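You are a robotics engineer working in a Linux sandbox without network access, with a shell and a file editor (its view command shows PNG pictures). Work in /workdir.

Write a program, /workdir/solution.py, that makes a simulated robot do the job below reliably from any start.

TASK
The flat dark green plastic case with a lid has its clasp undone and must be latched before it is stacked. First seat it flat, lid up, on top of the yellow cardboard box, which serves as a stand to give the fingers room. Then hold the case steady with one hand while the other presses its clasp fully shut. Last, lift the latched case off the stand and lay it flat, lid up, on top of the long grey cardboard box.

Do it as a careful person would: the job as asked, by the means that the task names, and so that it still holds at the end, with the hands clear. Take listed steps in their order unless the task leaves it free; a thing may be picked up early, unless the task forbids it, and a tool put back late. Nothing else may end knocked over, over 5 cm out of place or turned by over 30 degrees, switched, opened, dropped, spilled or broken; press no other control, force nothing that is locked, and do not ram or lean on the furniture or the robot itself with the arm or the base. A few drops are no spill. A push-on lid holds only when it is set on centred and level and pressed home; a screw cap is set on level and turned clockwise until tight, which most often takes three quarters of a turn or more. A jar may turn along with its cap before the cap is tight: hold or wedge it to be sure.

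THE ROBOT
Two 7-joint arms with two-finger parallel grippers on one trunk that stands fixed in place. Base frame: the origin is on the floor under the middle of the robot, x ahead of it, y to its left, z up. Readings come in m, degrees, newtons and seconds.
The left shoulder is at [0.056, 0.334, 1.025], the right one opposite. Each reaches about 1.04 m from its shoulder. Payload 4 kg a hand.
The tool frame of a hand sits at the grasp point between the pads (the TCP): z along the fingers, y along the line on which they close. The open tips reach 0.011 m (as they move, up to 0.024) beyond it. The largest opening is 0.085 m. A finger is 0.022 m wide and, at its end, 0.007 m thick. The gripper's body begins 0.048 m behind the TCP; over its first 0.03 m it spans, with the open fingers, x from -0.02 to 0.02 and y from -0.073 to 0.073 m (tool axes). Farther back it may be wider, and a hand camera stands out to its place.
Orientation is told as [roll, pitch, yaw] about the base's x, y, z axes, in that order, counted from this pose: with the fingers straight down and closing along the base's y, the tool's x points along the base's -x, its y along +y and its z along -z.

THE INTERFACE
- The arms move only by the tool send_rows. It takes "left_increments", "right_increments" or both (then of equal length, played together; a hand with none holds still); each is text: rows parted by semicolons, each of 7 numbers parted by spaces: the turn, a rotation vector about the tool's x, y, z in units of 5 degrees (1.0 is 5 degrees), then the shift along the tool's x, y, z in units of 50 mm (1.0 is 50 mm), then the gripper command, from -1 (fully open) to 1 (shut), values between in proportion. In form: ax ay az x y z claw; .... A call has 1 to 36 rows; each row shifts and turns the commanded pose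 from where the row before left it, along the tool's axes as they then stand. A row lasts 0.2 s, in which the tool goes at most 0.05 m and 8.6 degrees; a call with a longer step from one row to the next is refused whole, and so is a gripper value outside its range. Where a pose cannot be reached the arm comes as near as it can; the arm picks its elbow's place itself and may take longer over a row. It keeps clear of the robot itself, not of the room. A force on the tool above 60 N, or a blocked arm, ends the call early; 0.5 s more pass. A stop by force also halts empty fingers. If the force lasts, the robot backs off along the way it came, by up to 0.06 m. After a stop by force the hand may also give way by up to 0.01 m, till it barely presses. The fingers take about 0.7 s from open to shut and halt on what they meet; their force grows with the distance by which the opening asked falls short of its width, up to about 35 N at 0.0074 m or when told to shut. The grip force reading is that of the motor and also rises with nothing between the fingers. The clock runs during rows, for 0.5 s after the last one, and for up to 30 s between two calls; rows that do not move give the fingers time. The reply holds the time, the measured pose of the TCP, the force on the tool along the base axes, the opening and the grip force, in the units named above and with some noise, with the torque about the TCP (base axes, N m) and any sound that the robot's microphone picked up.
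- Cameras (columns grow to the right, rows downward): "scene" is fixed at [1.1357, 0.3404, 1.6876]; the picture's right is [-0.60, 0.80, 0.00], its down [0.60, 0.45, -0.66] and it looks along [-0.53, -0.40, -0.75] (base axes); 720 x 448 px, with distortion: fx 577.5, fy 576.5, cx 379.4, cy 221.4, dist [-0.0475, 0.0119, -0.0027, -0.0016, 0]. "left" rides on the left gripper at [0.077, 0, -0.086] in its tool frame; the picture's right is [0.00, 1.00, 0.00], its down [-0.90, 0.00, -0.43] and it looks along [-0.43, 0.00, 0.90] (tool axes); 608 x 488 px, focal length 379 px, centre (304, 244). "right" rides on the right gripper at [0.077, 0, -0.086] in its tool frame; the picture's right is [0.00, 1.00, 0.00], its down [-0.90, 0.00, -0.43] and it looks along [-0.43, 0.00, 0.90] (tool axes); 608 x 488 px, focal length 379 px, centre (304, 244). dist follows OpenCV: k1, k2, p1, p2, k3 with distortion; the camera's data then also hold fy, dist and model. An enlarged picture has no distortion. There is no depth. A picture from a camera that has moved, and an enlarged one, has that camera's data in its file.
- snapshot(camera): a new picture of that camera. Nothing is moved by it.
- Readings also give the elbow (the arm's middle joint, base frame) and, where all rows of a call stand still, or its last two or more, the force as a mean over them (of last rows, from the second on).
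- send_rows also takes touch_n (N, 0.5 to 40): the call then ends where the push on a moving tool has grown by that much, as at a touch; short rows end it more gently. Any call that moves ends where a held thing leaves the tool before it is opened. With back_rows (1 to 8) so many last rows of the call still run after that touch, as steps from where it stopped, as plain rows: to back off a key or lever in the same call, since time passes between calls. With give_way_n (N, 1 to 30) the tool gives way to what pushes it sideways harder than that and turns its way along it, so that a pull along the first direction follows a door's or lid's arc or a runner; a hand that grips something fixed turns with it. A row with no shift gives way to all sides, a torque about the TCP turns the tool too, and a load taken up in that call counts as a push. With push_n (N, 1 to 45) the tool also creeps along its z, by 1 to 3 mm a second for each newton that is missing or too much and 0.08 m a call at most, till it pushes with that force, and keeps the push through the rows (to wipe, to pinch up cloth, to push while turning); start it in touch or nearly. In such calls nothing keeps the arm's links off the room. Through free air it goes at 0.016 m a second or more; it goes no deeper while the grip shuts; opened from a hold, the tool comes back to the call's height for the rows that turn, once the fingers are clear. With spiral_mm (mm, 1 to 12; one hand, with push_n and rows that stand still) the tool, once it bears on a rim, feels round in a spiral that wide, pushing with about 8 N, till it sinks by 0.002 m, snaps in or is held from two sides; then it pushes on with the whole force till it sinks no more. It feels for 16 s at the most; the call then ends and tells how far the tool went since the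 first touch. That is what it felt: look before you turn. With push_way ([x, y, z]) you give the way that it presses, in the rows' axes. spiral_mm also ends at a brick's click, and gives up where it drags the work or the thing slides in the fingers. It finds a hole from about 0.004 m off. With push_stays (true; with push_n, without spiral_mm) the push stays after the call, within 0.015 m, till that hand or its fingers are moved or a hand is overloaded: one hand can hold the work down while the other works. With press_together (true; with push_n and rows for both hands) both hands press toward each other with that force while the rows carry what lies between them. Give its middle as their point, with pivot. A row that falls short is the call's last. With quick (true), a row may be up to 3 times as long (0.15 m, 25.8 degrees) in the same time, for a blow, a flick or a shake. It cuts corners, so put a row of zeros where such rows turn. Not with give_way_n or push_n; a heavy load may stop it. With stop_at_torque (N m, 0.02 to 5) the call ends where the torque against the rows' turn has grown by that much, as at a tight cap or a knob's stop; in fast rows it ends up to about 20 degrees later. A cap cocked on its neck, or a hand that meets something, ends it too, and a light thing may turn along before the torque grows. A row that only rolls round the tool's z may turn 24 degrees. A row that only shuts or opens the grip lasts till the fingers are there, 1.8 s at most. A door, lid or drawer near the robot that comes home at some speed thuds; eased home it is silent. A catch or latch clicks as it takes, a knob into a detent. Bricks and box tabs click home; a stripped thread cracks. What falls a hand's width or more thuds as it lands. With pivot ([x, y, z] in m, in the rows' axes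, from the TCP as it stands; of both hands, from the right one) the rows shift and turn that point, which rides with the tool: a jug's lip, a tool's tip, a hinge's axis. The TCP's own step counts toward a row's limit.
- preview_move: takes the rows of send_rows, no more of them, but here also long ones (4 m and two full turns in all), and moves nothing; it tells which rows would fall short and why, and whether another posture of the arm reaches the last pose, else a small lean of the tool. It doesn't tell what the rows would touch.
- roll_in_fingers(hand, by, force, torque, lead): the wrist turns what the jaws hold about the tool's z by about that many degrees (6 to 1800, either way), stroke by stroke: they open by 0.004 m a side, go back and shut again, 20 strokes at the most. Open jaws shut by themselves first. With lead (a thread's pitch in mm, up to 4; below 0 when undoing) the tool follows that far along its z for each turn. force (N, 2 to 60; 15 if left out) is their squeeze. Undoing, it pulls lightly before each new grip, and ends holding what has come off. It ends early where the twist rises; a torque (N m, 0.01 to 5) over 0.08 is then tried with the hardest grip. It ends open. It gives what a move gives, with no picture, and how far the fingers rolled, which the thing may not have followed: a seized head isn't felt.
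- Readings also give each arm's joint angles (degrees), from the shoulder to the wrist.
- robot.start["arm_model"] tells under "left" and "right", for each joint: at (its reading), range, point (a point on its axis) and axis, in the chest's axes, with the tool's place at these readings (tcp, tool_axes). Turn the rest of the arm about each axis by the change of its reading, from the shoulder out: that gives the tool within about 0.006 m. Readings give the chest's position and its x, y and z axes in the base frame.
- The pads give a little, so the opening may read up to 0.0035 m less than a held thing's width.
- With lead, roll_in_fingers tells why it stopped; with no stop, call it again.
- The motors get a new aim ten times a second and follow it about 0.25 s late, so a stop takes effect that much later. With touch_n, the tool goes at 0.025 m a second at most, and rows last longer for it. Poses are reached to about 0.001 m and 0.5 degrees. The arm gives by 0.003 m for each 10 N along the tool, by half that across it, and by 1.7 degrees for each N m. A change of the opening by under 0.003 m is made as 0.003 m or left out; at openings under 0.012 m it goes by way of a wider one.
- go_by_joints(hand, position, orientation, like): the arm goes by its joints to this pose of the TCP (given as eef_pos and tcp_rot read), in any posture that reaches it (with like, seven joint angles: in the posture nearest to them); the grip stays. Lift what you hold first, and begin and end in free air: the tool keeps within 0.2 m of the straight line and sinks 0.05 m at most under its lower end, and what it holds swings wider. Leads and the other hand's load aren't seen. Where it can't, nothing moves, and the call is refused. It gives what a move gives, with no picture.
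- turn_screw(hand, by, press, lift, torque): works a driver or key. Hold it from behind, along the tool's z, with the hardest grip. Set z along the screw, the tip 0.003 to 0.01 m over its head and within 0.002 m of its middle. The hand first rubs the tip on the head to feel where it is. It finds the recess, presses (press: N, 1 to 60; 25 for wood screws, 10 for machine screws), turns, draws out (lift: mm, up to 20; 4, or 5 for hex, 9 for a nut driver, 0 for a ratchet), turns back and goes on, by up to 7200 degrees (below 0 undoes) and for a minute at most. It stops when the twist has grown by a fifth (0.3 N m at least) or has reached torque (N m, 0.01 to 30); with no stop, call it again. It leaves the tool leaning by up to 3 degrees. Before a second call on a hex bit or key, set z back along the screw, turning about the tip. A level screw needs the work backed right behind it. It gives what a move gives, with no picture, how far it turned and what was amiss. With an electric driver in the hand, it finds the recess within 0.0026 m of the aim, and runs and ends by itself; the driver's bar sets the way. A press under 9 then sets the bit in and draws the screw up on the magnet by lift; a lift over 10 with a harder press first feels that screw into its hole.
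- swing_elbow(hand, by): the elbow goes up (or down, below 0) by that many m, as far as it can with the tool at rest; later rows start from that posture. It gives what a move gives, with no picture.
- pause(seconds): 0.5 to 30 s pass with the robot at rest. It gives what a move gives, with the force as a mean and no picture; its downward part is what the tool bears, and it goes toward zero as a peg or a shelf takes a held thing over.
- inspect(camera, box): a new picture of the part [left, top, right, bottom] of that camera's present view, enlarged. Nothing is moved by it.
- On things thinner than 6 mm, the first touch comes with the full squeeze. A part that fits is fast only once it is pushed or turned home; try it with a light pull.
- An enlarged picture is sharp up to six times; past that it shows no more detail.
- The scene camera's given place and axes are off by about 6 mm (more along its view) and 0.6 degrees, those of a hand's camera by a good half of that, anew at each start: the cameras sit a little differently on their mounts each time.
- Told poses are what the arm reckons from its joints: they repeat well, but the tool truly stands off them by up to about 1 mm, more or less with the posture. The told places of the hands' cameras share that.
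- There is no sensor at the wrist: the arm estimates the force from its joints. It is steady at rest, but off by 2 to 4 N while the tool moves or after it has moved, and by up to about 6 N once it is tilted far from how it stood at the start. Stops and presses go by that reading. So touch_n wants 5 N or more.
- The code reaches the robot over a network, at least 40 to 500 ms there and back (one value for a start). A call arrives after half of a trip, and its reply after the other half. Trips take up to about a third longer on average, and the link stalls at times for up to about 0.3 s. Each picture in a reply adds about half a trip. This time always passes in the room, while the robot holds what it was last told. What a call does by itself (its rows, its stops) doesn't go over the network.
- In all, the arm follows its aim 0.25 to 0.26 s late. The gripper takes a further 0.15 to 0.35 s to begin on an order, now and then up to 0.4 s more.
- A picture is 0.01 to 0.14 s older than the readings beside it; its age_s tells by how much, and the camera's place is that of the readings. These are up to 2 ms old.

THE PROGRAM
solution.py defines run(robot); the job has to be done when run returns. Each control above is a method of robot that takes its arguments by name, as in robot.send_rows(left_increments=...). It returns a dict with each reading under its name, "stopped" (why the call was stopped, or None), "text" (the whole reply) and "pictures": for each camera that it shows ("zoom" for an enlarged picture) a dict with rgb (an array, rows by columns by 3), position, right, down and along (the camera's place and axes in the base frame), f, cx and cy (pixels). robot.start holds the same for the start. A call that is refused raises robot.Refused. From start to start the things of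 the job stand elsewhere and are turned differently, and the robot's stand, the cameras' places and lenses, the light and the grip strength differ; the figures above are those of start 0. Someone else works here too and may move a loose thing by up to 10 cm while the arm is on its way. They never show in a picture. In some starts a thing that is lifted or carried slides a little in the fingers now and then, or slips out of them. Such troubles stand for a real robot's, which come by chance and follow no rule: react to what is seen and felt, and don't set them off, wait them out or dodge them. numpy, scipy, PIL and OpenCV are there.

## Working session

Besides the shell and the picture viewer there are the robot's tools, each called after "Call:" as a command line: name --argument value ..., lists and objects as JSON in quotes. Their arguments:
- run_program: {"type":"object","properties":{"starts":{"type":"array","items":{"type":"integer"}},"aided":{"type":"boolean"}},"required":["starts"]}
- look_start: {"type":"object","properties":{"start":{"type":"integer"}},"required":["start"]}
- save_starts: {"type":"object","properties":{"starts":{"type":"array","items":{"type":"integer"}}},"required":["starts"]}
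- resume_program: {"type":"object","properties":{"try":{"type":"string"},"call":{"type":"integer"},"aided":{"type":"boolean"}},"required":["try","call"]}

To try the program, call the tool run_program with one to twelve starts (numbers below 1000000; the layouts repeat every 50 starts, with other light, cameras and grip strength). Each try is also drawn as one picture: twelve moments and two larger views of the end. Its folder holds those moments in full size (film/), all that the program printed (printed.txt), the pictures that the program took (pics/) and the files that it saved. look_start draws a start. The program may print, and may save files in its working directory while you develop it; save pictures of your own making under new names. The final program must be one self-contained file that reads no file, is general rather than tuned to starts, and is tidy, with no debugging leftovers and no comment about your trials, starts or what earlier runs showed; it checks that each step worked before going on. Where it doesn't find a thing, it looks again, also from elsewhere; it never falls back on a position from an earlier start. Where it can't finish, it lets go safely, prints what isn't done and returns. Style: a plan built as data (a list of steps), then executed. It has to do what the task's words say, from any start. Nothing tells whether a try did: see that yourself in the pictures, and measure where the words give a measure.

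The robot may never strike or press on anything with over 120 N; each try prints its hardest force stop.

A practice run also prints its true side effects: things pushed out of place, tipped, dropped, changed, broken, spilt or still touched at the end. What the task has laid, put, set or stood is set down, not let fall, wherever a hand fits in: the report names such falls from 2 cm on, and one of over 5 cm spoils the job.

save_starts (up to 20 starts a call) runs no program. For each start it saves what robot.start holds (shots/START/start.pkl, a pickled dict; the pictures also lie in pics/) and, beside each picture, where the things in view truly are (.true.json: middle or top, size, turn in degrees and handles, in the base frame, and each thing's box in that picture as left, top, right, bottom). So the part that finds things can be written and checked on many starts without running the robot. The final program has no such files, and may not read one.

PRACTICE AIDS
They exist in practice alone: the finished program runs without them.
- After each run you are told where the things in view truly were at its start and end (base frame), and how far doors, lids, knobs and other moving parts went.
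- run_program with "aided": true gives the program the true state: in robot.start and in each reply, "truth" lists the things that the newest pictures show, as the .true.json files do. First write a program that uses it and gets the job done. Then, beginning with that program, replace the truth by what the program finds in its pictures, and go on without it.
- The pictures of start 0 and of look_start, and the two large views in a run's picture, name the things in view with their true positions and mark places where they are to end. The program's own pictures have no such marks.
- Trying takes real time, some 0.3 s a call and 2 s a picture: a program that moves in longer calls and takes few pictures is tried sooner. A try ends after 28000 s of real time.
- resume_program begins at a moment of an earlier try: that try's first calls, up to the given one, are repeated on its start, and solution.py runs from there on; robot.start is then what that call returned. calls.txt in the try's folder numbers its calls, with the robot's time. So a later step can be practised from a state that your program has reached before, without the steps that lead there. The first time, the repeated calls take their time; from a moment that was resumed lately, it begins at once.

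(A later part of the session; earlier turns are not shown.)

View /workdir/dev/a.png

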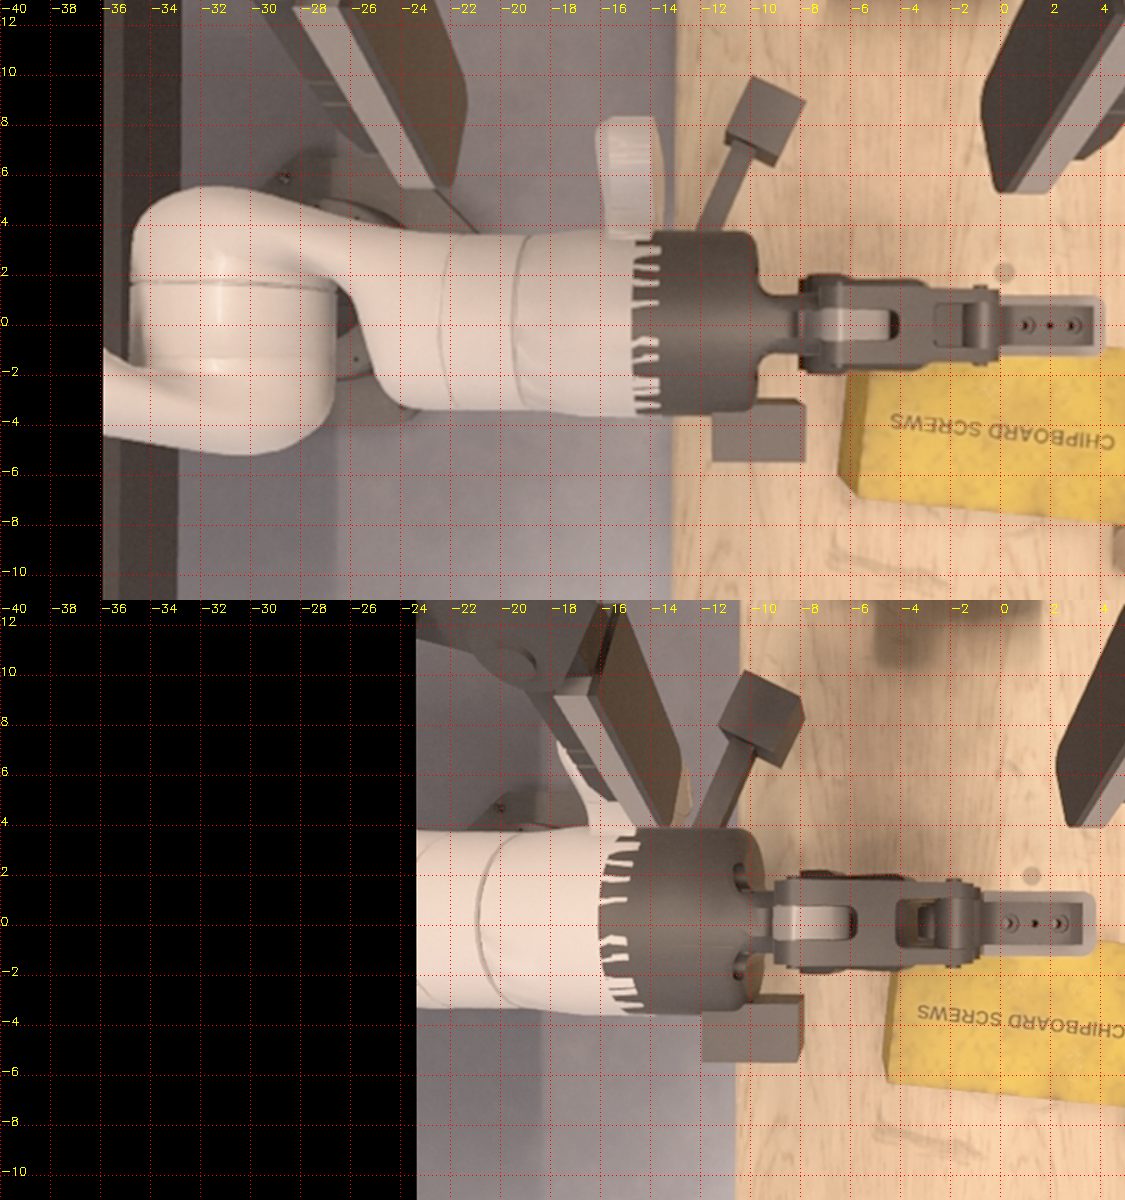

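```bash
mkdir -p /workdir/src; cd /workdir; cat > src/a_base.py <<'E'
"""Latch the green case on the yellow box, then stack it on the long grey box.

The case is wider than the jaws, so the right hand pinches it level, one finger
on the lid and one under an overhang. The left hand is the eye and the presser.
"""
from dataclasses import dataclass, replace

import cv2
import numpy as np
from scipy.optimize import least_squares
from scipy.spatial.transform import Rotation

# ---------------------------------------------------------------- the things

BENCH_Z = 0.86
UP = np.array([0.0, 0.0, 1.0])
# Length along the thing's own x, along its y, and height. The case's x runs from clasp to hinge.
SIZES = {
    "case": (0.105, 0.170, 0.040),
    "yellow": (0.140, 0.090, 0.060),
    "grey": (0.190, 0.085, 0.062),
    "brown": (0.130, 0.080, 0.055),
}
BOXES = ("yellow", "grey", "brown")
CLASP_PIVOT = np.array([-0.054, 0.0, 0.035])  # from the middle of the case's underside


class Trouble(Exception):
    """A step did not work."""


def turn_z(degrees):
    return Rotation.from_euler("z", degrees, degrees=True).as_matrix()


def turned(xy, degrees):
    """Points [..., 2] turned about the origin; the angles broadcast."""
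    c, s = np.cos(np.radians(degrees)), np.sin(np.radians(degrees))
    xy = np.asarray(xy, float)
    return np.stack([c * xy[..., 0] - s * xy[..., 1], s * xy[..., 0] + c * xy[..., 1]], -1)


def wrap(degrees, period=360.0):
    return (degrees + period / 2) % period - period / 2


@dataclass(frozen=True)
class Thing:
    """An upright block: its middle on the plan, its turn and the height of its underside."""
    name: str
    x: float
    y: float
    yaw: float
    foot: float = BENCH_Z

    @property
    def xy(self):
        return np.array([self.x, self.y])

    @property
    def half(self):
        return np.array(SIZES[self.name][:2]) / 2

    @property
    def top(self):
        return self.foot + SIZES[self.name][2]

    def to_base(self, points):
        return np.asarray(points) @ turn_z(self.yaw).T + [self.x, self.y, self.foot]

    def inside_by(self, xy):
        """How far points lie inside the thing's outline (below 0: outside)."""
        return (self.half - np.abs(turned(xy - self.xy, -self.yaw))).min(-1)

E
cat > src/c_plan.py <<'E'

# ---------------------------------------------------------------- where to grip, where to set down

# Outline of the level right hand on the plan: (rear, front, right, left) from the TCP.
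# The rear ends include the way on which it comes in and goes out.
BACK_OFF = 0.085
FINGER = [(-0.10, 0.022, -0.011, 0.011), (-0.10, -0.005, -0.014, 0.014), (-0.18, -0.022, -0.020, 0.020)]
PALM = [(-0.18, -0.044, -0.020, 0.020)]
BODY = [(-0.36, -0.095, -0.036, 0.036), (-0.25, -0.135, 0.0, 0.085), (-0.44, -0.260, -0.056, 0.056)]
FITTINGS = [(-0.20, -0.078, -0.056, 0.0), (-0.20, -0.077, 0.0, 0.100)]
CLASP_ZONE = (np.array([-0.066, 0.0]), np.array([0.014, 0.020]))
PRESS_ZONE = (np.array([-0.075, 0.0]), np.array([0.035, 0.030]))
RIGHT_SHOULDER = np.array([0.06, -0.335, 1.025])
LEFT_SHOULDER = np.array([0.06, 0.335, 1.025])
WRIST_TO_TCP = 0.31


def gap(xy_a, yaw_a, half_a, xy_b, yaw_b, half_b):
    """Clearance between rectangles, by separating axes (below 0: they overlap)."""
    c, s = np.abs(np.cos(np.radians(yaw_a - yaw_b))), np.abs(np.sin(np.radians(yaw_a - yaw_b)))
    best = -np.inf
    for yaw, own, other in ((yaw_a, half_a, half_b), (yaw_b, half_b, half_a)):
        d = np.abs(turned(xy_b - xy_a, -yaw))
        best = np.maximum(best, d[..., 0] - own[0] - c * other[0] - s * other[1])
        best = np.maximum(best, d[..., 1] - own[1] - s * other[0] - c * other[1])
    return best


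def parts_gap(parts, tcp, heading, xy, yaw, half):
    """Least clearance between parts of the hand and one rectangle."""
    least = np.inf
    for rear, front, right, left in parts:
        middle = tcp + turned([(rear + front) / 2, (right + left) / 2], heading)
        least = np.minimum(least, gap(middle, heading, ((front - rear) / 2, (left - right) / 2), xy, yaw, half))
    return least


def hand_gap(tcp, heading, z, boxes):
    """Least clearance between the level hand and the boxes."""
    least = np.full(np.shape(heading), np.inf)
    for box in boxes:
        parts = FINGER + BODY + (FITTINGS if z - box.top < 0.0195 else [])
        least = np.minimum(least, parts_gap(parts, tcp, heading, box.xy, box.yaw, box.half))
    return least


def reach_cost(tcp, heading):
    """0 where the level right hand is at ease, rising to 1 at the end of its reach."""
    cost = np.maximum(0.0, (np.abs(wrap(heading - 10)) - 45) / 25)
    for back in (WRIST_TO_TCP, WRIST_TO_TCP + BACK_OFF):
        wrist = tcp - turned([back, 0.0], heading) - RIGHT_SHOULDER[:2]
        span = np.hypot(np.linalg.norm(wrist, axis=-1), 0.06)
        cost = np.maximum(cost, np.maximum((span - 0.66) / 0.045, (0.33 - span) / 0.04))
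    return cost


def make_grips():
    """Pinches that suit the case alone: rows of TCP x, y and heading in the case's frame."""
    x, y, a = np.meshgrid(np.arange(-0.04, 0.0401, 0.004), np.arange(-0.072, 0.0721, 0.003),
                          np.arange(-180, 180, 7.5), indexing="ij")
    xy, a = np.stack([x.ravel(), y.ravel()], -1), a.ravel()
    case = Thing("case", 0.0, 0.0, 0.0)
    good = parts_gap(PALM + BODY + FITTINGS, xy, a, case.xy, 0.0, case.half) > 0.002
    good &= parts_gap(FINGER + BODY + FITTINGS, xy, a, CLASP_ZONE[0], 0.0, CLASP_ZONE[1]) > 0.002
    for corner in ((0.021, 0.011), (0.021, -0.011), (-0.008, 0.011), (-0.008, -0.011)):
        good &= case.inside_by(xy + turned(corner, a)) > 0.002
    return np.column_stack([xy[good], a[good]])


GRIPS = make_grips()


def pad_cover(grips):
    """How well the pads lie on the case, 0 (just so) to 1 (fully, and away from its edges)."""
    case = Thing("case", 0.0, 0.0, 0.0)
    corners = ((0.021, 0.011), (0.021, -0.011), (-0.014, 0.011), (-0.014, -0.011))
    inside = np.min([case.inside_by(grips[..., :2] + turned(c, grips[..., 2])) for c in corners], axis=0)
    return np.clip((inside + 0.004) / 0.011, 0, 1)


def carry_cost(grips):
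    """The case's weight should hang straight ahead of the fingers, on well covered pads."""
    aside = np.abs(turned(grips[..., :2], -grips[..., 2])[..., 1])
    return (aside / 0.09) ** 2 + (1 - pad_cover(grips))


def twist_cost(grips):
    """Lever by which a press on the clasp, aimed toward the pinch, twists the case in the fingers."""
    lever = np.abs(grips[..., 1]) - 0.004 - 0.4 * (grips[..., 0] + 0.058)
    crowded = parts_gap(FINGER + BODY + FITTINGS, grips[..., :2], grips[..., 2], PRESS_ZONE[0], 0.0, PRESS_ZONE[1]) < 0
    return (np.maximum(0.0, lever - 0.012) / 0.02) ** 2 + 0.7 * (1 - pad_cover(grips)) + 100 * crowded


def shortfall(value, wanted, least):
    """0 from the wanted value up, rising steeply, and prohibitive under the least one."""
    return 4 * (np.maximum(0.0, wanted - value) / (wanted - least)) ** 2 + 100 * (value < least)


def hand_cost(case_xy, case_yaw, z, grips, boxes):
    """Cost of having the hand at these pinches of a case that lies so; all broadcast."""
    tcp, heading = case_xy + turned(grips[..., :2], case_yaw), case_yaw + grips[..., 2]
    heading = np.broadcast_to(heading, tcp.shape[:-1])
    reach = reach_cost(tcp, heading)
    return shortfall(hand_gap(tcp, heading, z, boxes), 0.011, 0.002) + 2 * reach ** 2 + 100 * (reach > 1)


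def spots_on(box, step):
    """Places for the case's middle on a box, with the cost of lying off its middle."""
    x, y = np.meshgrid(np.arange(-0.08, 0.0801, step), np.arange(-0.032, 0.0321, step))
    offset = np.stack([x.ravel(), y.ravel()], -1)
    xy = box.xy + turned(offset, box.yaw)
    margin = box.inside_by(xy)
    cost = shortfall(margin, 0.036, 0.014) + (np.linalg.norm(offset, axis=-1) / 0.05) ** 2
    return xy[margin >= 0.014], cost[margin >= 0.014]


def rest_costs(box, others, grip, yaws, step):
    """Every way to set the case, held so, on a box: middles, turns and costs."""
    spots, spot_cost = spots_on(box, step)
    xy, yaw = np.repeat(spots, len(yaws), axis=0), np.tile(yaws, len(spots))
    cost = np.repeat(spot_cost, len(yaws)) + hand_cost(xy, yaw, box.top + 0.02, grip, [box] + others)
    for other in others:
        cost += shortfall(gap(xy, yaw, np.array(SIZES["case"][:2]) / 2, other.xy, other.yaw, other.half), 0.015, 0.003)
    return xy, yaw, cost


def press_cost(case_yaw):
    """The left hand presses best where the clasp faces it."""
    return (np.maximum(0.0, np.abs(wrap(case_yaw + 35)) - 35) / 15) ** 2


def choose_rest(box, others, grip, to_latch, yaws=None):
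    """Best place on the box for the held case; if it is to be latched there, one that allows a firm hold."""
    if yaws is None:
        yaws = np.arange(-70.0, 81.0, 5.0) - grip[2]
    xy, yaw, cost = rest_costs(box, others, grip, np.asarray(yaws, float), 0.004)
    if to_latch:
        cost = cost + press_cost(yaw)
        keep = np.argsort(cost)[:1500]
        xy, yaw, cost = xy[keep], yaw[keep], cost[keep]
        holds = GRIPS[(GRIPS[:, 1] < 0) & (GRIPS[:, 2] % 15 == 0) & (np.abs(GRIPS[:, 2] - 55) < 56)]
        holds = holds[(pad_cover(holds) > 0.6) & (twist_cost(holds) < 5)][::2]
        hold_cost = hand_cost(xy[:, None], yaw[:, None], box.top + 0.02, holds[None], [box] + others)
        cost = cost + (hold_cost + twist_cost(holds)).min(1)
    i = np.argmin(cost)
    return Thing("case", *xy[i], wrap(yaw[i]), box.top), cost[i]


def choose_grip(case, boxes, own_cost, bound_for=None):
    """Best pinch of the case as it lies; with bound_for, one with which it can be set on that box."""
    cost = hand_cost(case.xy, case.yaw, case.foot + 0.02, GRIPS, boxes) + own_cost(GRIPS)
    if bound_for is None:
        return GRIPS[np.argmin(cost)], cost.min()
    others = [box for box in boxes if box.name != bound_for.name]
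    options = []
    for angle in np.unique(GRIPS[cost < cost.min() + 6, 2]):
        i = np.argmin(np.where(GRIPS[:, 2] == angle, cost, np.inf))
        options.append((cost[i] + choose_rest(bound_for, others, GRIPS[i], bound_for.name == "yellow")[1], cost[i], i))
    _, own, i = min(options)
    return GRIPS[i], own

E
cat > dev/truths.py <<'E'
import json
def layout(i,Thing):
    th={}
    for c in ['scene','left','right']:
        for t in json.load(open(f'/workdir/shots/{i}/pics/000_{c}.true.json'))['things']: th.setdefault(t['name'],t)
    c=th['green parts case']['centre']; y=th['chipboard screw box']; g=th['wire wool box']
    return dict(case=Thing('case',c[0]+.001,c[1],0.,.915),yellow=Thing('yellow',*y['centre'][:2],y['yaw']),grey=Thing('grey',*g['centre'][:2],g['yaw']),brown=Thing('brown',c[0]-.039,c[1]+.02,90.))
E
cat > dev/t3.py <<'E'
import sys,time; sys.path.insert(0,'dev')
exec(open('src/a_base.py').read()+open('src/c_plan.py').read())
from truths import layout
print(len(GRIPS))
def info(c,g,B):
    tcp=c.xy+turned(g[:2],c.yaw); h=np.array(c.yaw+g[2])
    return f'g({g[0]*1e3:3.0f},{g[1]*1e3:3.0f},{g[2]:4.0f}) th{h:4.0f} gap{hand_gap(tcp,h,c.foot+.02,B)*1e3:3.0f} r{reach_cost(tcp,h):.1f}'
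for i in range(30):
    L=layout(i,Thing); B=[L[n] for n in BOXES]; t=time.time()
    g,c=choose_grip(L['case'],B,carry_cost,L['yellow'])
    s,c2=choose_rest(L['yellow'],[L['grey'],L['brown']],g,True)
    h,c3=choose_grip(s,B,twist_cost)
    k,c4=choose_grip(s,B,carry_cost,L['grey'])
    e,c5=choose_rest(L['grey'],[L['yellow'],L['brown']],k,False)
    print(f'{i:2d}',info(L['case'],g,B),f'| psi{s.yaw:4.0f} m{L["yellow"].inside_by(s.xy)*1e3:3.0f} o{np.linalg.norm(s.xy-L["yellow"].xy)*1e3:3.0f}',info(s,g,B)[16:],'|',info(s,h,B),f'lev{(abs(h[1])-.004-.4*(h[0]+.058))*1e3:3.0f} |',info(s,k,B),f'| m{L["grey"].inside_by(e.xy)*1e3:3.0f} o{np.linalg.norm(e.xy-L["grey"].xy)*1e3:3.0f}',info(e,k,B)[16:],f'{time.time()-t:.0f}s')
E
python3 dev/t3.py
```

```text
5993
 0 g(-16,-69,  15) th  15 gap  8 r0.0 | psi  -5 m 33 o 27 th  10 gap 11 r0.0 | g( 28,-60,  60) th  55 gap 11 r0.0 lev 22 | g( 24,-63,  68) th  62 gap 11 r0.3 | m 30 o 12 th -40 gap 11 r0.2 8s
 1 g( 12,-66,  52) th  52 gap 11 r0.0 | psi -28 m 34 o 36 th  25 gap 11 r0.0 | g( 28,-60,  60) th  32 gap 11 r0.0 lev 22 | g( 24,-60,  60) th  32 gap  9 r0.0 | m 34 o  8 th -50 gap  9 r0.6 13s
 2 g(-16,-69,  15) th  15 gap  8 r0.0 | psi -50 m 34 o 36 th -35 gap 12 r0.0 | g( 32,-63,  98) th  48 gap 11 r0.0 lev 23 | g( 28,-63,  98) th  48 gap 11 r0.0 | m 34 o  8 th -40 gap 10 r0.2 8s
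 3 g( 12,-66,  52) th  52 gap  9 r0.0 | psi -62 m 33 o 14 th -10 gap 11 r0.2 | g( 32,-60, 105) th  42 gap 10 r0.0 lev 20 | g( 12,-66,  52) th -10 gap 11 r0.2 | m 35 o  8 th  50 gap 11 r0.0 9s
 4 g(-32,-69,   8) th   8 gap  7 r0.0 | psi -32 m 33 o 30 th -25 gap 11 r0.0 | g( 36,-63,  90) th  58 gap 10 r0.1 lev 21 | g(-32,-66,   0) th -32 gap 10 r0.0 | m 39 o  4 th  55 gap 14 r0.0 8s
 5 g( 12,-66,  52) th  52 gap 11 r0.0 | psi -72 m 26 o 47 th -20 gap 11 r0.0 | g( 28,-63,  60) th -12 gap 10 r0.0 lev 25 | g(-28,-57,  30) th -42 gap 13 r0.3 | m 30 o 12 th  50 gap  9 r0.0 8s
 6 g(-16,-69,  15) th  15 gap  8 r0.0 | psi -45 m 34 o 36 th -30 gap  9 r0.0 | g( 36,-60,  90) th  45 gap 11 r0.2 lev 18 | g( 32,-63,  90) th  45 gap 12 r0.3 | m 34 o 11 th  25 gap  9 r0.1 7s
 7 g(-36,-72,   0) th   0 gap  7 r0.0 | psi -45 m 33 o 20 th -45 gap 11 r0.4 | g( 36,-60,  90) th  45 gap 10 r0.0 lev 18 | g( 28,-63,  90) th  45 gap 11 r0.0 | m 34 o 11 th  30 gap 10 r0.1 5s
 8 g(-16,-69,  15) th  15 gap  8 r0.0 | psi -50 m 33 o 27 th -35 gap 12 r0.0 | g( 32,-60, 105) th  55 gap 11 r0.0 lev 20 | g( 28,-60, 105) th  55 gap 10 r0.0 | m 30 o 12 th -30 gap  9 r0.0 8s
 9 g(-32,-69,   8) th   8 gap  7 r0.0 | psi -42 m 34 o 37 th -35 gap 14 r0.0 | g( 36,-63,  90) th  48 gap 10 r0.0 lev 21 | g( 36,-63,  90) th  48 gap 10 r0.0 | m 34 o  8 th -35 gap 13 r0.0 7s
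10 g(-36,-72,   0) th   0 gap  7 r0.0 | psi -15 m 33 o 27 th -15 gap 12 r0.0 | g( 32,-57,  68) th  52 gap 10 r0.0 lev 17 | g( 28,-63,  68) th  52 gap 11 r0.0 | m 35 o  8 th  50 gap 10 r0.0 8s
11 g(-16,-69,  15) th  15 gap  8 r0.0 | psi -50 m 29 o 16 th -35 gap 11 r0.0 | g(-32,-51, 105) th  55 gap  9 r0.0 lev 37 | g(-28,-60,  15) th -35 gap 11 r0.0 | m 34 o  8 th -40 gap 10 r0.2 8s
12 g(-32,-69,   8) th   8 gap  7 r0.0 | psi -32 m 34 o 37 th -25 gap 13 r0.0 | g( 36,-60,  90) th  58 gap 10 r0.1 lev 18 | g( 36,-63,  90) th  58 gap 12 r0.1 | m 35 o  8 th -45 gap 12 r0.4 8s
13 g(-16,-69,  15) th  15 gap  8 r0.0 | psi -20 m 33 o 38 th  -5 gap  9 r0.0 | g( 28,-60,  60) th  40 gap 12 r0.0 lev 22 | g(-36,-66,  82) th  62 gap 10 r0.3 | m 39 o  4 th -30 gap 11 r0.0 9s
14 g(-32,-69,   8) th   8 gap  7 r0.0 | psi -42 m 33 o 38 th -35 gap 13 r0.0 | g( 32,-60,  90) th  48 gap 10 r0.0 lev 20 | g( 28,-63,  90) th  48 gap 11 r0.0 | m 34 o  8 th  35 gap  9 r0.1 6s
15 g(-16,-69,  15) th  15 gap  8 r0.0 | psi -55 m 29 o 43 th -40 gap 14 r0.2 | g( 24,-60,  60) th   5 gap 10 r0.0 lev 23 | g(-28,-60,  45) th -10 gap 13 r0.0 | m 31 o 12 th  50 gap 11 r0.0 8s
16 g(-16,-69,  15) th  15 gap  8 r0.0 | psi -50 m 25 o 48 th -35 gap 20 r0.0 | g( 20,-57, 105) th  55 gap  9 r0.3 lev 22 | g(-28,-63,  15) th -35 gap 11 r0.0 | m 34 o  8 th  25 gap 13 r0.0 10s
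17 g(-16,-69,  15) th  15 gap  8 r0.0 | psi -45 m 29 o 16 th -30 gap 16 r0.0 | g(-28,-54,  60) th  15 gap  9 r0.0 lev 38 | g(-32,-60,  82) th  38 gap 13 r0.0 | m 31 o 12 th  45 gap 13 r0.0 8s
18 g(-16,-69,  15) th  15 gap  8 r0.0 | psi -50 m 34 o 36 th -35 gap 14 r0.0 | g( 32,-60, 105) th  55 gap 10 r0.0 lev 20 | g( 28,-63,  98) th  48 gap 11 r0.0 | m 35 o  8 th -35 gap 10 r0.0 9s
19 g(-16,-69,  15) th  15 gap  8 r0.0 | psi -45 m 30 o 42 th -30 gap 11 r0.0 | g( 36,-60,  90) th  45 gap 11 r0.0 lev 18 | g(-28,-63,  90) th  45 gap 11 r0.0 | m 35 o  8 th  30 gap 10 r0.0 7s
20 g(-16,-69,  15) th  15 gap  8 r0.0 | psi -65 m 30 o 42 th -50 gap 14 r0.6 | g( 28,-60,  60) th  -5 gap 10 r0.3 lev 22 | g(-28,-63,  30) th -35 gap 12 r0.0 | m 34 o  8 th  50 gap 10 r0.0 9s
21 g(-16,-69,  15) th  15 gap  8 r0.0 | psi -45 m 33 o 12 th -30 gap 14 r0.0 | g( 32,-63,  90) th  45 gap 11 r0.0 lev 23 | g( 28,-63, 105) th  60 gap 11 r0.2 | m 35 o  8 th   0 gap 11 r0.0 9s
22 g(-16,-69,  15) th  15 gap  8 r0.0 | psi -35 m 33 o 34 th -20 gap 10 r0.0 | g( 32,-60,  90) th  55 gap 10 r0.0 lev 20 | g( 28,-63,  90) th  55 gap 11 r0.0 | m 30 o 12 th  25 gap 11 r0.0 8s
23 g(-16,-69,  15) th  15 gap  8 r0.0 | psi -55 m 30 o 42 th -40 gap 19 r0.2 | g(-24,-57,  15) th -40 gap 10 r0.2 lev 39 | g(-28,-60,  38) th -18 gap 11 r0.0 | m 30 o 12 th  55 gap 11 r0.0 9s
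24 g( 12,-66,  52) th  52 gap 11 r0.0 | psi -52 m 25 o 38 th   0 gap 10 r0.0 | g( 24,-60,  60) th   8 gap 13 r0.3 lev 23 | g( 12,-66,  52) th   0 gap 10 r0.0 | m 35 o  8 th  35 gap 11 r0.0 11s
25 g(-32,-69,   8) th   8 gap  7 r0.0 | psi -42 m 33 o 38 th -35 gap 12 r0.0 | g( 36,-60,  90) th  48 gap 11 r0.0 lev 18 | g( 32,-63,  98) th  55 gap 10 r0.0 | m 34 o  8 th  25 gap 11 r0.0 9s
26 g(-16,-69,  15) th  15 gap  8 r0.0 | psi -50 m 29 o 43 th -35 gap 11 r0.0 | g( 32,-60, 105) th  55 gap  9 r0.0 lev 20 | g( 32,-63, 105) th  55 gap  9 r0.0 | m 35 o  8 th  40 gap 13 r0.0 8s
27 g( 12,-66,  52) th  52 gap 11 r0.0 | psi -22 m 33 o 13 th  30 gap 12 r0.0 | g( 24,-60,  60) th  38 gap 10 r0.0 lev 23 | g( 24,-60,  60) th  38 gap 10 r0.0 | m 34 o  8 th  15 gap  9 r0.0 11s
28 g(-16,-69,  15) th  15 gap  8 r0.0 | psi -55 m 33 o 12 th -40 gap 20 r0.2 | g( 36,-66,  90) th  35 gap 12 r0.0 lev 24 | g( 24,-66,  90) th  35 gap 11 r0.1 | m 35 o  8 th  25 gap 11 r0.0 9s
29 g(-16,-69,  15) th  15 gap  8 r0.0 | psi -60 m 33 o 38 th -45 gap  9 r0.4 | g( 28,-63,  60) th   0 gap 10 r0.0 lev 25 | g(-28,-63,  45) th -15 gap 10 r0.0 | m 34 o  8 th -35 gap 10 r0.0 8s
```

```bash
cd /workdir; ls . src dev runs
```

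```text
.:
dev
pics
runs
shots
solution.py
src
start0

dev:
a.png
e1.py
e2.py
e3.py
e4.py
e5.py
kin.py
lib0.py
m0.png
m12.png
m18.png
m24.png
m6.png
mont.py
proj.py
summ.py
t1.py
t2.py
t3.py
truths.py

runs:
003_start1
004_start24
005_start24
006_start24
007_start11
007_start12
007_start2
007_start3
007_start4
007_start5
007_start8
007_start9
008_start24
009_start24

src:
a_base.py
c_plan.py
```

```bash
cd /workdir; cat > src/b_motion.py <<'E'

# ---------------------------------------------------------------- moving the hands

TOOL_DOWN = np.diag([-1.0, 1.0, -1.0])
CAMERA_MOUNT = np.array([0.077, 0.0, -0.086])
CAMERA_LEAN = 25.4
WIDE, ROOMY, SHUT = 0.085, 0.064, 0.0


def tool_axes(roll, pitch, yaw):
    return Rotation.from_euler("xyz", [roll, pitch, yaw], degrees=True).as_matrix() @ TOOL_DOWN


def level_axes(heading):
    """Fingers level and one above the other, the camera on their left."""
    return tool_axes(90, 0, heading - 90)


def leaning_axes(heading, lean):
    """Fingers leaning forward from straight down, the camera on top."""
    return tool_axes(0, lean, 180 + heading)


def angle_between(axes_a, axes_b):
    return np.degrees(Rotation.from_matrix(axes_a.T @ axes_b).magnitude())


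class Hands:
    """Turns poses in the base frame into rows, and keeps the newest readings."""

    def __init__(self, robot):
        self.robot = robot
        self.reading = robot.start
        self.aim = {hand: self.pose(hand) for hand in ("left", "right")}
        self.asked_opening = {"left": WIDE, "right": WIDE}
        self.heard = ""

    def pose(self, hand):
        return np.array(self.reading[hand + "_eef_pos"], float), tool_axes(*self.reading[hand + "_tcp_rot"])

    def opening(self, hand):
        return self.reading[hand + "_grip_width"]

    def force(self, hand):
        return np.array(self.reading[hand + "_contact_force"], float)

    def note(self, reply):
        self.reading = reply
        self.heard += " ".join(line for line in reply["text"].splitlines() if line.startswith("heard"))

    def send(self, hand, rows, **options):
        """Plays rows of (turn in degrees, shift in m), both in the tool's axes. True if none was cut short."""
        claw = 1 - 2 * self.asked_opening[hand] / WIDE
        lines = [" ".join(f"{v:.5f}" for v in (*turn / 5, *shift / 0.05, claw)) for turn, shift in rows]
        for first in range(0, len(lines), 36):
            self.note(self.robot.send_rows(**{hand + "_increments": "; ".join(lines[first:first + 36])}, **options))
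            if self.reading["stopped"] or "out of reach" in self.reading["text"]:
                self.aim[hand] = self.pose(hand)
                return False
        return True

    def move(self, hand, *places, axes=None, speed=0.2, rest=0, loaded=False, **options):
        """Goes straight from place to place, easing in and out; turns to the axes on the first leg."""
        position, now = self.aim[hand]
        rows = []
        for place in places:
            way = np.asarray(place, float) - position
            turn = Rotation.from_matrix(now.T @ (now if axes is None else axes)).as_rotvec()
            rows_needed = max(np.linalg.norm(way) / (0.2 * speed), np.degrees(np.linalg.norm(turn)) / min(8.0, 45 * speed))
            shares = np.ones(max(1, int(np.ceil(rows_needed + 0.8 * (rows_needed > 3)))))
            if rows_needed > 3:
                shares[[0, -1]] = 0.6
            for share in shares / shares.sum():
                rows.append((np.degrees(turn) * share, now.T @ way * share))
                now = now @ Rotation.from_rotvec(turn * share).as_matrix()
            position = position + way
        self.aim[hand] = (position, now)
        whole = self.send(hand, rows + [(np.zeros(3), np.zeros(3))] * rest, **options)
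        reached, reached_axes = self.pose(hand)
        if not loaded and (np.linalg.norm(reached - position) > 0.003 or angle_between(reached_axes, now) > 1.5):
            self.aim[hand] = (reached, reached_axes)
        return whole

    def go(self, hand, *places, **options):
        """A move that has to arrive."""
        self.move(hand, *places, **options)
        if np.linalg.norm(self.pose(hand)[0] - places[-1]) > 0.003 and not self.reading["stopped"]:
            self.move(hand, places[-1], **options)
        short = np.linalg.norm(self.pose(hand)[0] - places[-1])
        if short > 0.005 or (options.get("axes") is not None and angle_between(self.pose(hand)[1], options["axes"]) > 3):
            raise Trouble(f"the {hand} hand stopped {short * 1000:.0f} mm short ({self.reading['stopped'] or 'out of reach'})")

    def set_opening(self, hand, opening):
        self.asked_opening[hand] = opening
        self.send(hand, [(np.zeros(3), np.zeros(3))] * 2)

E
cat > dev/v_truth.py <<'E'

import pickle
NAMES={'chipboard screw box':'yellow','wire wool box':'grey','coach bolt box':'brown'}
def true_things(rep):
    out={}
    for t in rep.get('truth',[]):
        if t['name'] in NAMES: out[NAMES[t['name']]]=Thing(NAMES[t['name']],*t['centre'][:2],t['yaw'])
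        if t['name']=='green parts case':
            yaw=wrap(t['yaw']+90); out['case']=Thing('case',*(np.array(t['centre'][:2])+turned([0.001,0],yaw)),yaw,t['centre'][2]-0.015)
    return out
def brief(rep):
    return ' '.join(f"{t['name'].split()[0][:5]}{'-'+t['name'].split()[-1] if 'now' in t else ''}:{t['now'] if 'now' in t else (t['centre'],t['yaw'],t['tilt'])}" for t in rep.get('truth',[]) if t['name'] in NAMES or t['name'].startswith('green case') or t['name']=='green parts case')
class Sight:
    def __init__(self,robot,hands):
        self.robot=robot; self.hands=hands; self.things=true_things(robot.start); self.log=[]
        self.log.append(dict(tag='start',pictures=robot.start['pictures'],truth=robot.start['truth'],reading=robot.start['text']))
    def look(self,camera,tag,also_scene=False):
        r=self.robot.snapshot(camera=camera); pics=dict(r['pictures'])
        if also_scene: pics.update(self.robot.snapshot(camera='scene')['pictures'])
        self.things.update(true_things(r))
        self.log.append(dict(tag=tag,pictures=pics,truth=r['truth'],reading={k:v for k,v in self.hands.reading.items() if k not in('pictures','truth')}))
        print('  look',tag,self.hands.reading['time_s'],brief(r))
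    def save(self): pickle.dump(self.log,open('looks.pkl','wb'))
E
cat > dev/j1.py <<'E'

def eye_pose(target):
    for heading,elevation,distance in [(-55,60,.42),(-60,54,.46),(-65,48,.52),(-65,42,.6)]:
        axes=leaning_axes(heading,90-elevation+CAMERA_LEAN+4)
        camera=target-distance*np.append(turned([np.cos(np.radians(elevation)),0],heading),-np.sin(np.radians(elevation)))
        tcp=camera-axes@CAMERA_MOUNT
        if np.linalg.norm(tcp-WRIST_TO_TCP*axes[:,2]-LEFT_SHOULDER)<0.67: break
    return tcp,axes
def pinch_pose(case,grip):
    return case.to_base([grip[0],grip[1],0.02]),level_axes(case.yaw+grip[2])
class Job:
    def __init__(s,robot):
        s.h=Hands(robot); s.v=Sight(robot,s.h); s.T=s.v.things
    def boxes(s): return [s.T[n] for n in BOXES if n in s.T]
    def watch(s,name):
        t=s.T[name]; p,R=eye_pose(np.array([t.x,t.y,0.93])); ok=s.h.move('left',p,axes=R)
        if not ok: print('EYE short',[l for l in s.h.reading['text'].split('\n') if 'reach' in l],s.h.reading['stopped'])
    def take(s,cost,bound,tag):
        h=s.h
        g,c=choose_grip(s.T['case'],s.boxes(),cost,bound); print(tag,'grip',g,c)
        p,R=pinch_pose(s.T['case'],g); back=p-BACK_OFF*R[:,2]
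        h.asked_opening['right']=ROOMY
        h.go('right',[*back[:2],1.05],axes=R)
        s.v.look('left',tag+'-above')
        p,R=pinch_pose(s.T['case'],g); back=p-BACK_OFF*R[:,2]
        h.go('right',back+0.002*UP,axes=R,speed=0.12)
        s.v.look('left',tag+'-before',True); s.v.look('right',tag+'-before')
        h.go('right',p+0.002*UP,touch_n=8)
        h.go('right',p)
        h.set_opening('right',SHUT); print('  width',h.opening('right'),h.reading['right_grip_force'],h.reading['right_joint angles'])
        s.v.look('left',tag+'-gripped'); s.g=g
    def let_go(s,tag):
        h=s.h; h.set_opening('right',ROOMY); p,R=h.aim['right']; back=p-BACK_OFF*R[:,2]
        h.go('right',back,speed=0.06); h.go('right',[*back[:2],1.05])
        s.v.look('left',tag+'-free',True)
    def put(s,name):
        h=s.h; p,R=h.aim['right']
        h.go('right',[*p[:2],1.005],speed=0.05)
        s.v.look('left',name+'-lifted')
        s.watch(name); s.v.look('left',name+'-target')
        for k in range(2):
            p,R=h.pose('right'); c=s.T['case']; head=np.degrees(np.arctan2(R[1,2],R[0,2]))
            g=np.array([*turned(p[:2]-c.xy,-c.yaw),wrap(head-c.yaw)])
            rest,cost=choose_rest(s.T[name],[b for b in s.boxes() if b.name!=name],g,name=='yellow'); print('rest',rest,cost,g.round(3))
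            p,R=pinch_pose(rest,g)
            h.go('right',[*p[:2],1.005],axes=R,speed=0.12)
            s.v.look('left',name+'-over',k==0)
        h.go('right',p+0.012*UP,speed=0.05)
        h.move('right',p-0.007*UP,touch_n=5,speed=0.015); print('  touch',h.pose('right')[0][2]-p[2],h.reading['stopped'],h.force('right'))
        h.move('right',p)
        s.v.look('left',name+'-down')
        s.let_go(name)
    def press(s):
        h=s.h; c=s.T['case']
        for lean in (32,38,44,50):
            R=leaning_axes(c.yaw,lean); tip=R@[0.009,0,0.024]
            at=lambda x,z,y=0.002: c.to_base(CLASP_PIVOT+[x,y,z])-tip
            if np.linalg.norm(at(-0.013,0.07)-WRIST_TO_TCP*R[:,2]-LEFT_SHOULDER)<0.70: break
        h.go('left',at(-0.04,0.10),axes=R)
        s.v.look('left','press-above')
        h.set_opening('left',SHUT)
        h.go('left',at(-0.013,0.014),speed=0.08)
        h.move('left',at(-0.013,-0.008),at(-0.012,-0.013),at(-0.010,-0.017),speed=0.02,loaded=True,rest=2)
        F0=h.force('left'); way=turn_z(c.yaw)@[0.002,-0.0013,0]; h.heard=''; extra=0
        for i in range(22):
            h.move('left',h.aim['left'][0]+way,loaded=True,rest=2)
            print('   ',i,(turn_z(-c.yaw)@(F0-h.force('left'))).round(1),h.reading['right_torque'][2],h.heard,[(t.get('now'),t.get('yaw')) for t in h.reading['truth'] if t['name'] in('green parts case','green case clasp')])
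            if 'click' in h.heard:
                extra+=1
                if extra>EXTRA: break
        h.move('left',at(-0.03,-0.01),at(-0.04,0.10),speed=0.08)
        s.v.look('right','pressed'); s.v.look('left','pressed')
        h.asked_opening['left']=WIDE
        s.watch('case'); s.v.look('left','pressed-eye')
EXTRA=6
def run(robot):
    j=Job(robot); h=j.h
    try:
        h.move('right',[0.53,-0.35,1.2],axes=tool_axes(0,-20,0)); j.v.look('right','survey')
        p,R=eye_pose(np.array([0.72,0.12,0.93])); h.move('left',p,axes=R); j.v.look('left','survey')
        j.watch('case'); j.v.look('left','case')
        j.take(carry_cost,j.T['yellow'],'pick')
        j.put('yellow')
        j.take(twist_cost,None,'hold')
        j.press()
        j.let_go('pressed')
        j.take(carry_cost,j.T['grey'],'lift')
        j.put('grey')
    finally: j.v.save()
E
cat src/a_base.py src/b_motion.py src/c_plan.py dev/v_truth.py dev/j1.py > solution.py
```

```text
(no output)
```

Call:
run_program --starts '[24]' --aided true

```text
start 24: the program ran to its end; ended at 156 s after 109 calls; force stops 0; side effects: none; picture: runs/010_start24/film.png
truly, at the start (base frame, m): green parts case middle [0.719, 0.215, 0.93], turned -90.0 degrees; chipboard screw box middle [0.75, -0.1, 0.89], turned 175.0 degrees; green case clasp middle [0.655, 0.215, 0.949], turned to 70.0 degrees (shut 0.0, open 80.0); wire wool box middle [0.662, -0.304, 0.891], turned 6.0 degrees; green case lid middle [0.72, 0.215, 0.95], turned to -0.0 degrees (shut 0.0, open 170.0); coach bolt box middle [0.68, 0.235, 0.887], turned -90.0 degrees
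truly, at the end (base frame, m): green parts case middle [0.661, -0.307, 0.937], turned -121.0 degrees; chipboard screw box middle [0.75, -0.1, 0.89], turned 175.0 degrees; green case clasp middle [0.614, -0.279, 0.947], turned to -0.0 degrees (shut 0.0, open 80.0); wire wool box middle [0.662, -0.304, 0.891], turned 6.0 degrees; green case lid middle [0.662, -0.308, 0.957], turned to -0.0 degrees (shut 0.0, open 170.0); cross screwdriver middle [0.875, -0.33, 0.875], turned 98.0 degrees; spent battery tub middle [0.76, -0.69, 0.895], turned -90.0 degrees; sanding block middle [0.915, -0.525, 0.875], turned -114.0 degrees; hammer middle [0.898, -0.04, 0.876], turned -93.0 degrees
truly, parts that move: green case clasp turns from 0 (shut) to 80 (open) degrees: 70 at the start, -0 to 70 on the way, -0 at the end; green case lid turns from 0 (shut) to 170 (open) degrees: -0 at the start, -0 to -0 on the way, -0 at the end; bracket bolt turns from 0 (shut) to 200 (open) degrees: 0 at the start, 0 to 0 on the way, 0 at the end; started nail slides from 0 (shut) to 24 (open) mm: 0 at the start, 0 to 0 on the way, 0 at the end; ultrasonic bath power button slides from 0 (shut) to 2 (open) mm: -0 at the start, -0 to -0 on the way, -0 at the end; ultrasonic bath timer knob turns from 0 (shut) to 270 (open) degrees: 0 at the start, 0 to 0 on the way, 0 at the end; started screw turns from 0 (shut) to 1656 (open) degrees: 0 at the start, 0 to 0 on the way, 0 at the end; parts scale tare button slides from 0 (shut) to 2 (open) mm: -0 at the start, -0 to -0 on the way, -0 at the end
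wire:([0.662, -0.304, 0.891], 6.0, 0) green-lid:-0.0 coach:([0.68, 0.235, 0.887], -90.0, 0)
  look lift-before 125.0 green:([0.786, -0.12, 0.935], -147.0, 0) chipb:([0.75, -0.1, 0.89], 175.0, 0) green-clasp:-0.0 wire:([0.662, -0.304, 0.891], 6.0, 0) green-lid:-0.0 coach:([0.68, 0.235, 0.887], -90.0, 0)
  look lift-before 125.0 green:([0.786, -0.12, 0.935], -147.0, 0) chipb:([0.75, -0.1, 0.89], 175.0, 0) green-clasp:-0.0 wire:([0.662, -0.304, 0.891], 6.0, 0) green-lid:-0.0 coach:([0.68, 0.235, 0.887], -90.0, 0)
  width 0.0461 29.6 [-12.6, 73.4, -50.1, 112.1, -2.6, -89.3, 137.9]
  look lift-gripped 133.2 green:([0.786, -0.12, 0.935], -147.0, 1) chipb:([0.75, -0.1, 0.89], 175.0, 0) green-clasp:-0.0 wire:([0.662, -0.304, 0.891], 6.0, 0) green-lid:-0.0 coach:([0.68, 0.235, 0.887], -90.0, 0)
  look grey-lifted 136.3 green:([0.791, -0.114, 0.996], -148.0, 3) chipb:([0.75, -0.1, 0.89], 175.0, 0) green-clasp:-0.0 wire:([0.662, -0.304, 0.891], 6.0, 0) green-lid:-0.0 coach:([0.68, 0.235, 0.887], -90.0, 0)
  look grey-target 138.7 green:([0.791, -0.115, 0.995], -148.0, 3) chipb:([0.75, -0.1, 0.89], 175.0, 0) green-clasp:-0.0 wire:([0.662, -0.304, 0.891], 6.0, 0) green-lid:-0.0 coach:([0.68, 0.235, 0.887], -90.0, 0)
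rest Thing(name='case', x=np.float64(0.6624181138530707), y=np.float64(-0.3079780875814731), yaw=np.float64(-25.89581109070582), foot=0.9219999999999999) 0.0064 [ 2.6000e-02 -6.6000e-02  6.0896e+01]
  look grey-over 142.2 green:([0.662, -0.306, 0.999], -116.0, 3) chipb:([0.75, -0.1, 0.89], 175.0, 0) green-clasp:-0.0 wire:([0.662, -0.304, 0.891], 6.0, 0) green-lid:-0.0
rest Thing(name='case', x=np.float64(0.6624181138530707), y=np.float64(-0.3079780875814731), yaw=np.float64(-30.79581095671361), foot=0.9219999999999999) 0.0064 [ 2.6000e-02 -6.7000e-02  6.0796e+01]
  look grey-over 144.0 green:([0.661, -0.307, 0.999], -121.0, 3) chipb:([0.75, -0.1, 0.89], 175.0, 0) green-clasp:-0.0 wire:([0.662, -0.304, 0.891], 6.0, 0) green-lid:-0.0
  touch 0.0 stopped in row 8 (right hand): the force on the tool changed by as much as was asked; the commanded pose now lies on the row's line, as far along as the tool got [-0.5 -2.8  1.2]
  look grey-down 149.5 green:([0.661, -0.307, 0.937], -121.0, 0) chipb:([0.75, -0.1, 0.89], 175.0, 0) green-clasp:-0.0 wire:([0.662, -0.304, 0.891], 6.0, 0) green-lid:-0.0
  look grey-free 155.1 green:([0.661, -0.307, 0.937], -121.0, 0) chipb:([0.75, -0.1, 0.89], 175.0, 0) green-clasp:-0.0 wire:([0.662, -0.304, 0.891], 6.0, 0) green-lid:-0.0
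```

```bash
cd /workdir; sed -E 's/ wire:\([^)]*\)//; s/ coach:\([^)]*\)//; s/np.float64//g; s/green-lid:-?0.0//' runs/010_start24/printed.txt | cut -c1-190 | head -62 | grep -v -E "above|target"
```

```text
  look survey 2.8 green:([0.719, 0.215, 0.93], -90.0, 0) chipb:([0.75, -0.1, 0.89], 175.0, 0) green-clasp:70.0 
  look survey 7.4 green:([0.719, 0.215, 0.93], -90.0, 0) chipb:([0.75, -0.1, 0.89], 175.0, 0) green-clasp:70.0 
  look case 9.0 green:([0.719, 0.215, 0.93], -90.0, 0) chipb:([0.75, -0.1, 0.89], 175.0, 0) green-clasp:70.0 
pick grip [ 1.20e-02 -6.60e-02  5.25e+01] 0.8325056780413946
  look pick-before 23.4 green:([0.719, 0.215, 0.93], -90.0, 0) chipb:([0.75, -0.1, 0.89], 175.0, 0) green-clasp:70.0 
  look pick-before 23.4 green:([0.719, 0.215, 0.93], -90.0, 0) chipb:([0.75, -0.1, 0.89], 175.0, 0) green-clasp:70.0 
  width 0.0439 29.6 [-7.4, 93.3, -76.0, 84.1, 29.6, -28.6, 149.2]
  look pick-gripped 31.6 green:([0.719, 0.215, 0.93], -90.0, 0) chipb:([0.75, -0.1, 0.89], 175.0, 0) green-clasp:70.0 
  look yellow-lifted 34.3 green:([0.715, 0.219, 0.999], -87.0, 1) chipb:([0.75, -0.1, 0.89], 175.0, 0) green-clasp:70.0 
rest Thing(name='case', x=(0.776847582633597), y=(-0.11439469717403537), yaw=(-49.6998254669862), foot=0.9199999999999999) 1.360704331597895 [ 1.30e-02 -7.10e-02  4.97e+01]
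  look yellow-over 42.2 green:([0.777, -0.113, 0.999], -140.0, 1) chipb:([0.75, -0.1, 0.89], 175.0, 0) green-clasp:70.0 
rest Thing(name='case', x=(0.776847582633597), y=(-0.11439469717403537), yaw=(-49.89982546698619), foot=0.9199999999999999) 1.2125330548949171 [ 1.30e-02 -7.20e-02  4.99e+01]
  look yellow-over 45.1 green:([0.777, -0.114, 0.999], -140.0, 1) chipb:([0.75, -0.1, 0.89], 175.0, 0) green-clasp:70.0 
  touch 0.0 stopped in row 8 (right hand): the force on the tool changed by as much as was asked; the commanded pose now lies on the row's line, as far along as the tool got [-0.1 -1.6  0.9]
  look yellow-down 50.7 green:([0.776, -0.114, 0.935], -140.0, 0) chipb:([0.75, -0.1, 0.89], 175.0, 0) green-clasp:70.0 
  look yellow-free 56.5 green:([0.776, -0.114, 0.935], -140.0, 0) chipb:([0.75, -0.1, 0.89], 175.0, 0) green-clasp:70.0 
hold grip [ 2.4e-02 -6.0e-02  6.0e+01] 0.5213876882707656
  look hold-before 60.6 green:([0.776, -0.114, 0.935], -140.0, 0) chipb:([0.75, -0.1, 0.89], 175.0, 0) green-clasp:70.0 
  look hold-before 60.6 green:([0.776, -0.114, 0.935], -140.0, 0) chipb:([0.75, -0.1, 0.89], 175.0, 0) green-clasp:70.0 
  width 0.0451 29.7 [-18.3, 73.7, -51.0, 114.0, 5.7, -81.9, 138.5]
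  look hold-gripped 68.6 green:([0.777, -0.114, 0.935], -140.0, 0) chipb:([0.75, -0.1, 0.89], 175.0, 0) green-clasp:70.0 
    0 [ 1.  -0.8  0.2] 0.0  [(None, -140.0), (19.4, None)]
    1 [ 2.6 -2.5 -1.2] 0.09  [(None, -140.0), (19.4, None)]
    2 [ 2.4 -1.8 -0.9] 0.1  [(None, -140.0), (13.7, None)]
    3 [ 3.2 -2.8 -0.6] -0.02  [(None, -140.0), (12.2, None)]
    4 [ 4.2 -2.9 -0.4] -0.1  [(None, -140.0), (11.9, None)]
    5 [ 5.  -3.5 -0.3] -0.02  [(None, -140.0), (11.5, None)]
    6 [ 5.9 -4.3 -0.3] 0.08  [(None, -140.0), (10.9, None)]
    7 [ 7.  -4.6  0. ] 0.02  [(None, -141.0), (10.6, None)]
    8 [ 8.2 -4.9 -0.5] -0.1  [(None, -141.0), (10.0, None)]
    9 [ 9.3 -5.4 -0.8] -0.15  [(None, -141.0), (9.6, None)]
    10 [10.1 -6.1 -0.3] -0.19  [(None, -141.0), (9.2, None)]
    11 [11.3 -7.1 -0.3] -0.18  [(None, -141.0), (8.7, None)]
    12 [11.9 -7.4  0.2] -0.16  [(None, -142.0), (8.4, None)]
    13 [12.4 -7.3 -0.1] -0.18  [(None, -142.0), (8.1, None)]
    14 [12.7 -8.5  0. ] -0.22  [(None, -143.0), (7.8, None)]
    15 [10.9 -7.3 -0.3] -0.09 heard: click [(None, -143.0), (-0.0, None)]
    16 [11.9 -7.5 -1. ] -0.16 heard: click [(None, -144.0), (-0.0, None)]
    17 [10.5 -5.9  3.8] -0.31 heard: click [(None, -147.0), (-0.0, None)]
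    18 [10.9 -6.1 -1.2] -0.2 heard: click [(None, -147.0), (-0.0, None)]
    19 [11.7 -6.8 -1.1] -0.27 heard: click [(None, -148.0), (-0.0, None)]
    20 [12.1 -8.  -0.6] -0.27 heard: click [(None, -148.0), (-0.0, None)]
    21 [12.9 -8.5 -0.3] -0.23 heard: click [(None, -148.0), (-0.0, None)]
  look pressed 113.1 green:([0.786, -0.12, 0.935], -147.0, 0) chipb:([0.75, -0.1, 0.89], 175.0, 0) green-clasp:-0.0 
  look pressed 113.1 green:([0.786, -0.12, 0.935], -147.0, 0) chipb:([0.75, -0.1, 0.89], 175.0, 0) green-clasp:-0.0 
  look pressed-eye 115.5 green:([0.786, -0.12, 0.935], -147.0, 0) chipb:([0.75, -0.1, 0.89], 175.0, 0) green-clasp:-0.0 
  look pressed-free 121.1 green:([0.786, -0.12, 0.935], -147.0, 0) chipb:([0.75, -0.1, 0.89], 175.0, 0) green-clasp:-0.0 
lift grip [ 2.4e-02 -6.0e-02  6.0e+01] 0.31840451622834404
  look lift-before 125.0 green:([0.786, -0.12, 0.935], -147.0, 0) chipb:([0.75, -0.1, 0.89], 175.0, 0) green-clasp:-0.0 
  look lift-before 125.0 green:([0.786, -0.12, 0.935], -147.0, 0) chipb:([0.75, -0.1, 0.89], 175.0, 0) green-clasp:-0.0 
  width 0.0461 29.6 [-12.6, 73.4, -50.1, 112.1, -2.6, -89.3, 137.9]
  look lift-gripped 133.2 green:([0.786, -0.12, 0.935], -147.0, 1) chipb:([0.75, -0.1, 0.89], 175.0, 0) green-clasp:-0.0 
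  look grey-lifted 136.3 green:([0.791, -0.114, 0.996], -148.0, 3) chipb:([0.75, -0.1, 0.89], 175.0, 0) green-clasp:-0.0 
rest Thing(name='case', x=(0.6624181138530707), y=(-0.3079780875814731), yaw=(-25.89581109070582), foot=0.9219999999999999) 0.0064 [ 2.6000e-02 -6.6000e-02  6.0896e+01]
  look grey-over 142.2 green:([0.662, -0.306, 0.999], -116.0, 3) chipb:([0.75, -0.1, 0.89], 175.0, 0) green-clasp:-0.0 
rest Thing(name='case', x=(0.6624181138530707), y=(-0.3079780875814731), yaw=(-30.79581095671361), foot=0.9219999999999999) 0.0064 [ 2.6000e-02 -6.7000e-02  6.0796e+01]
```

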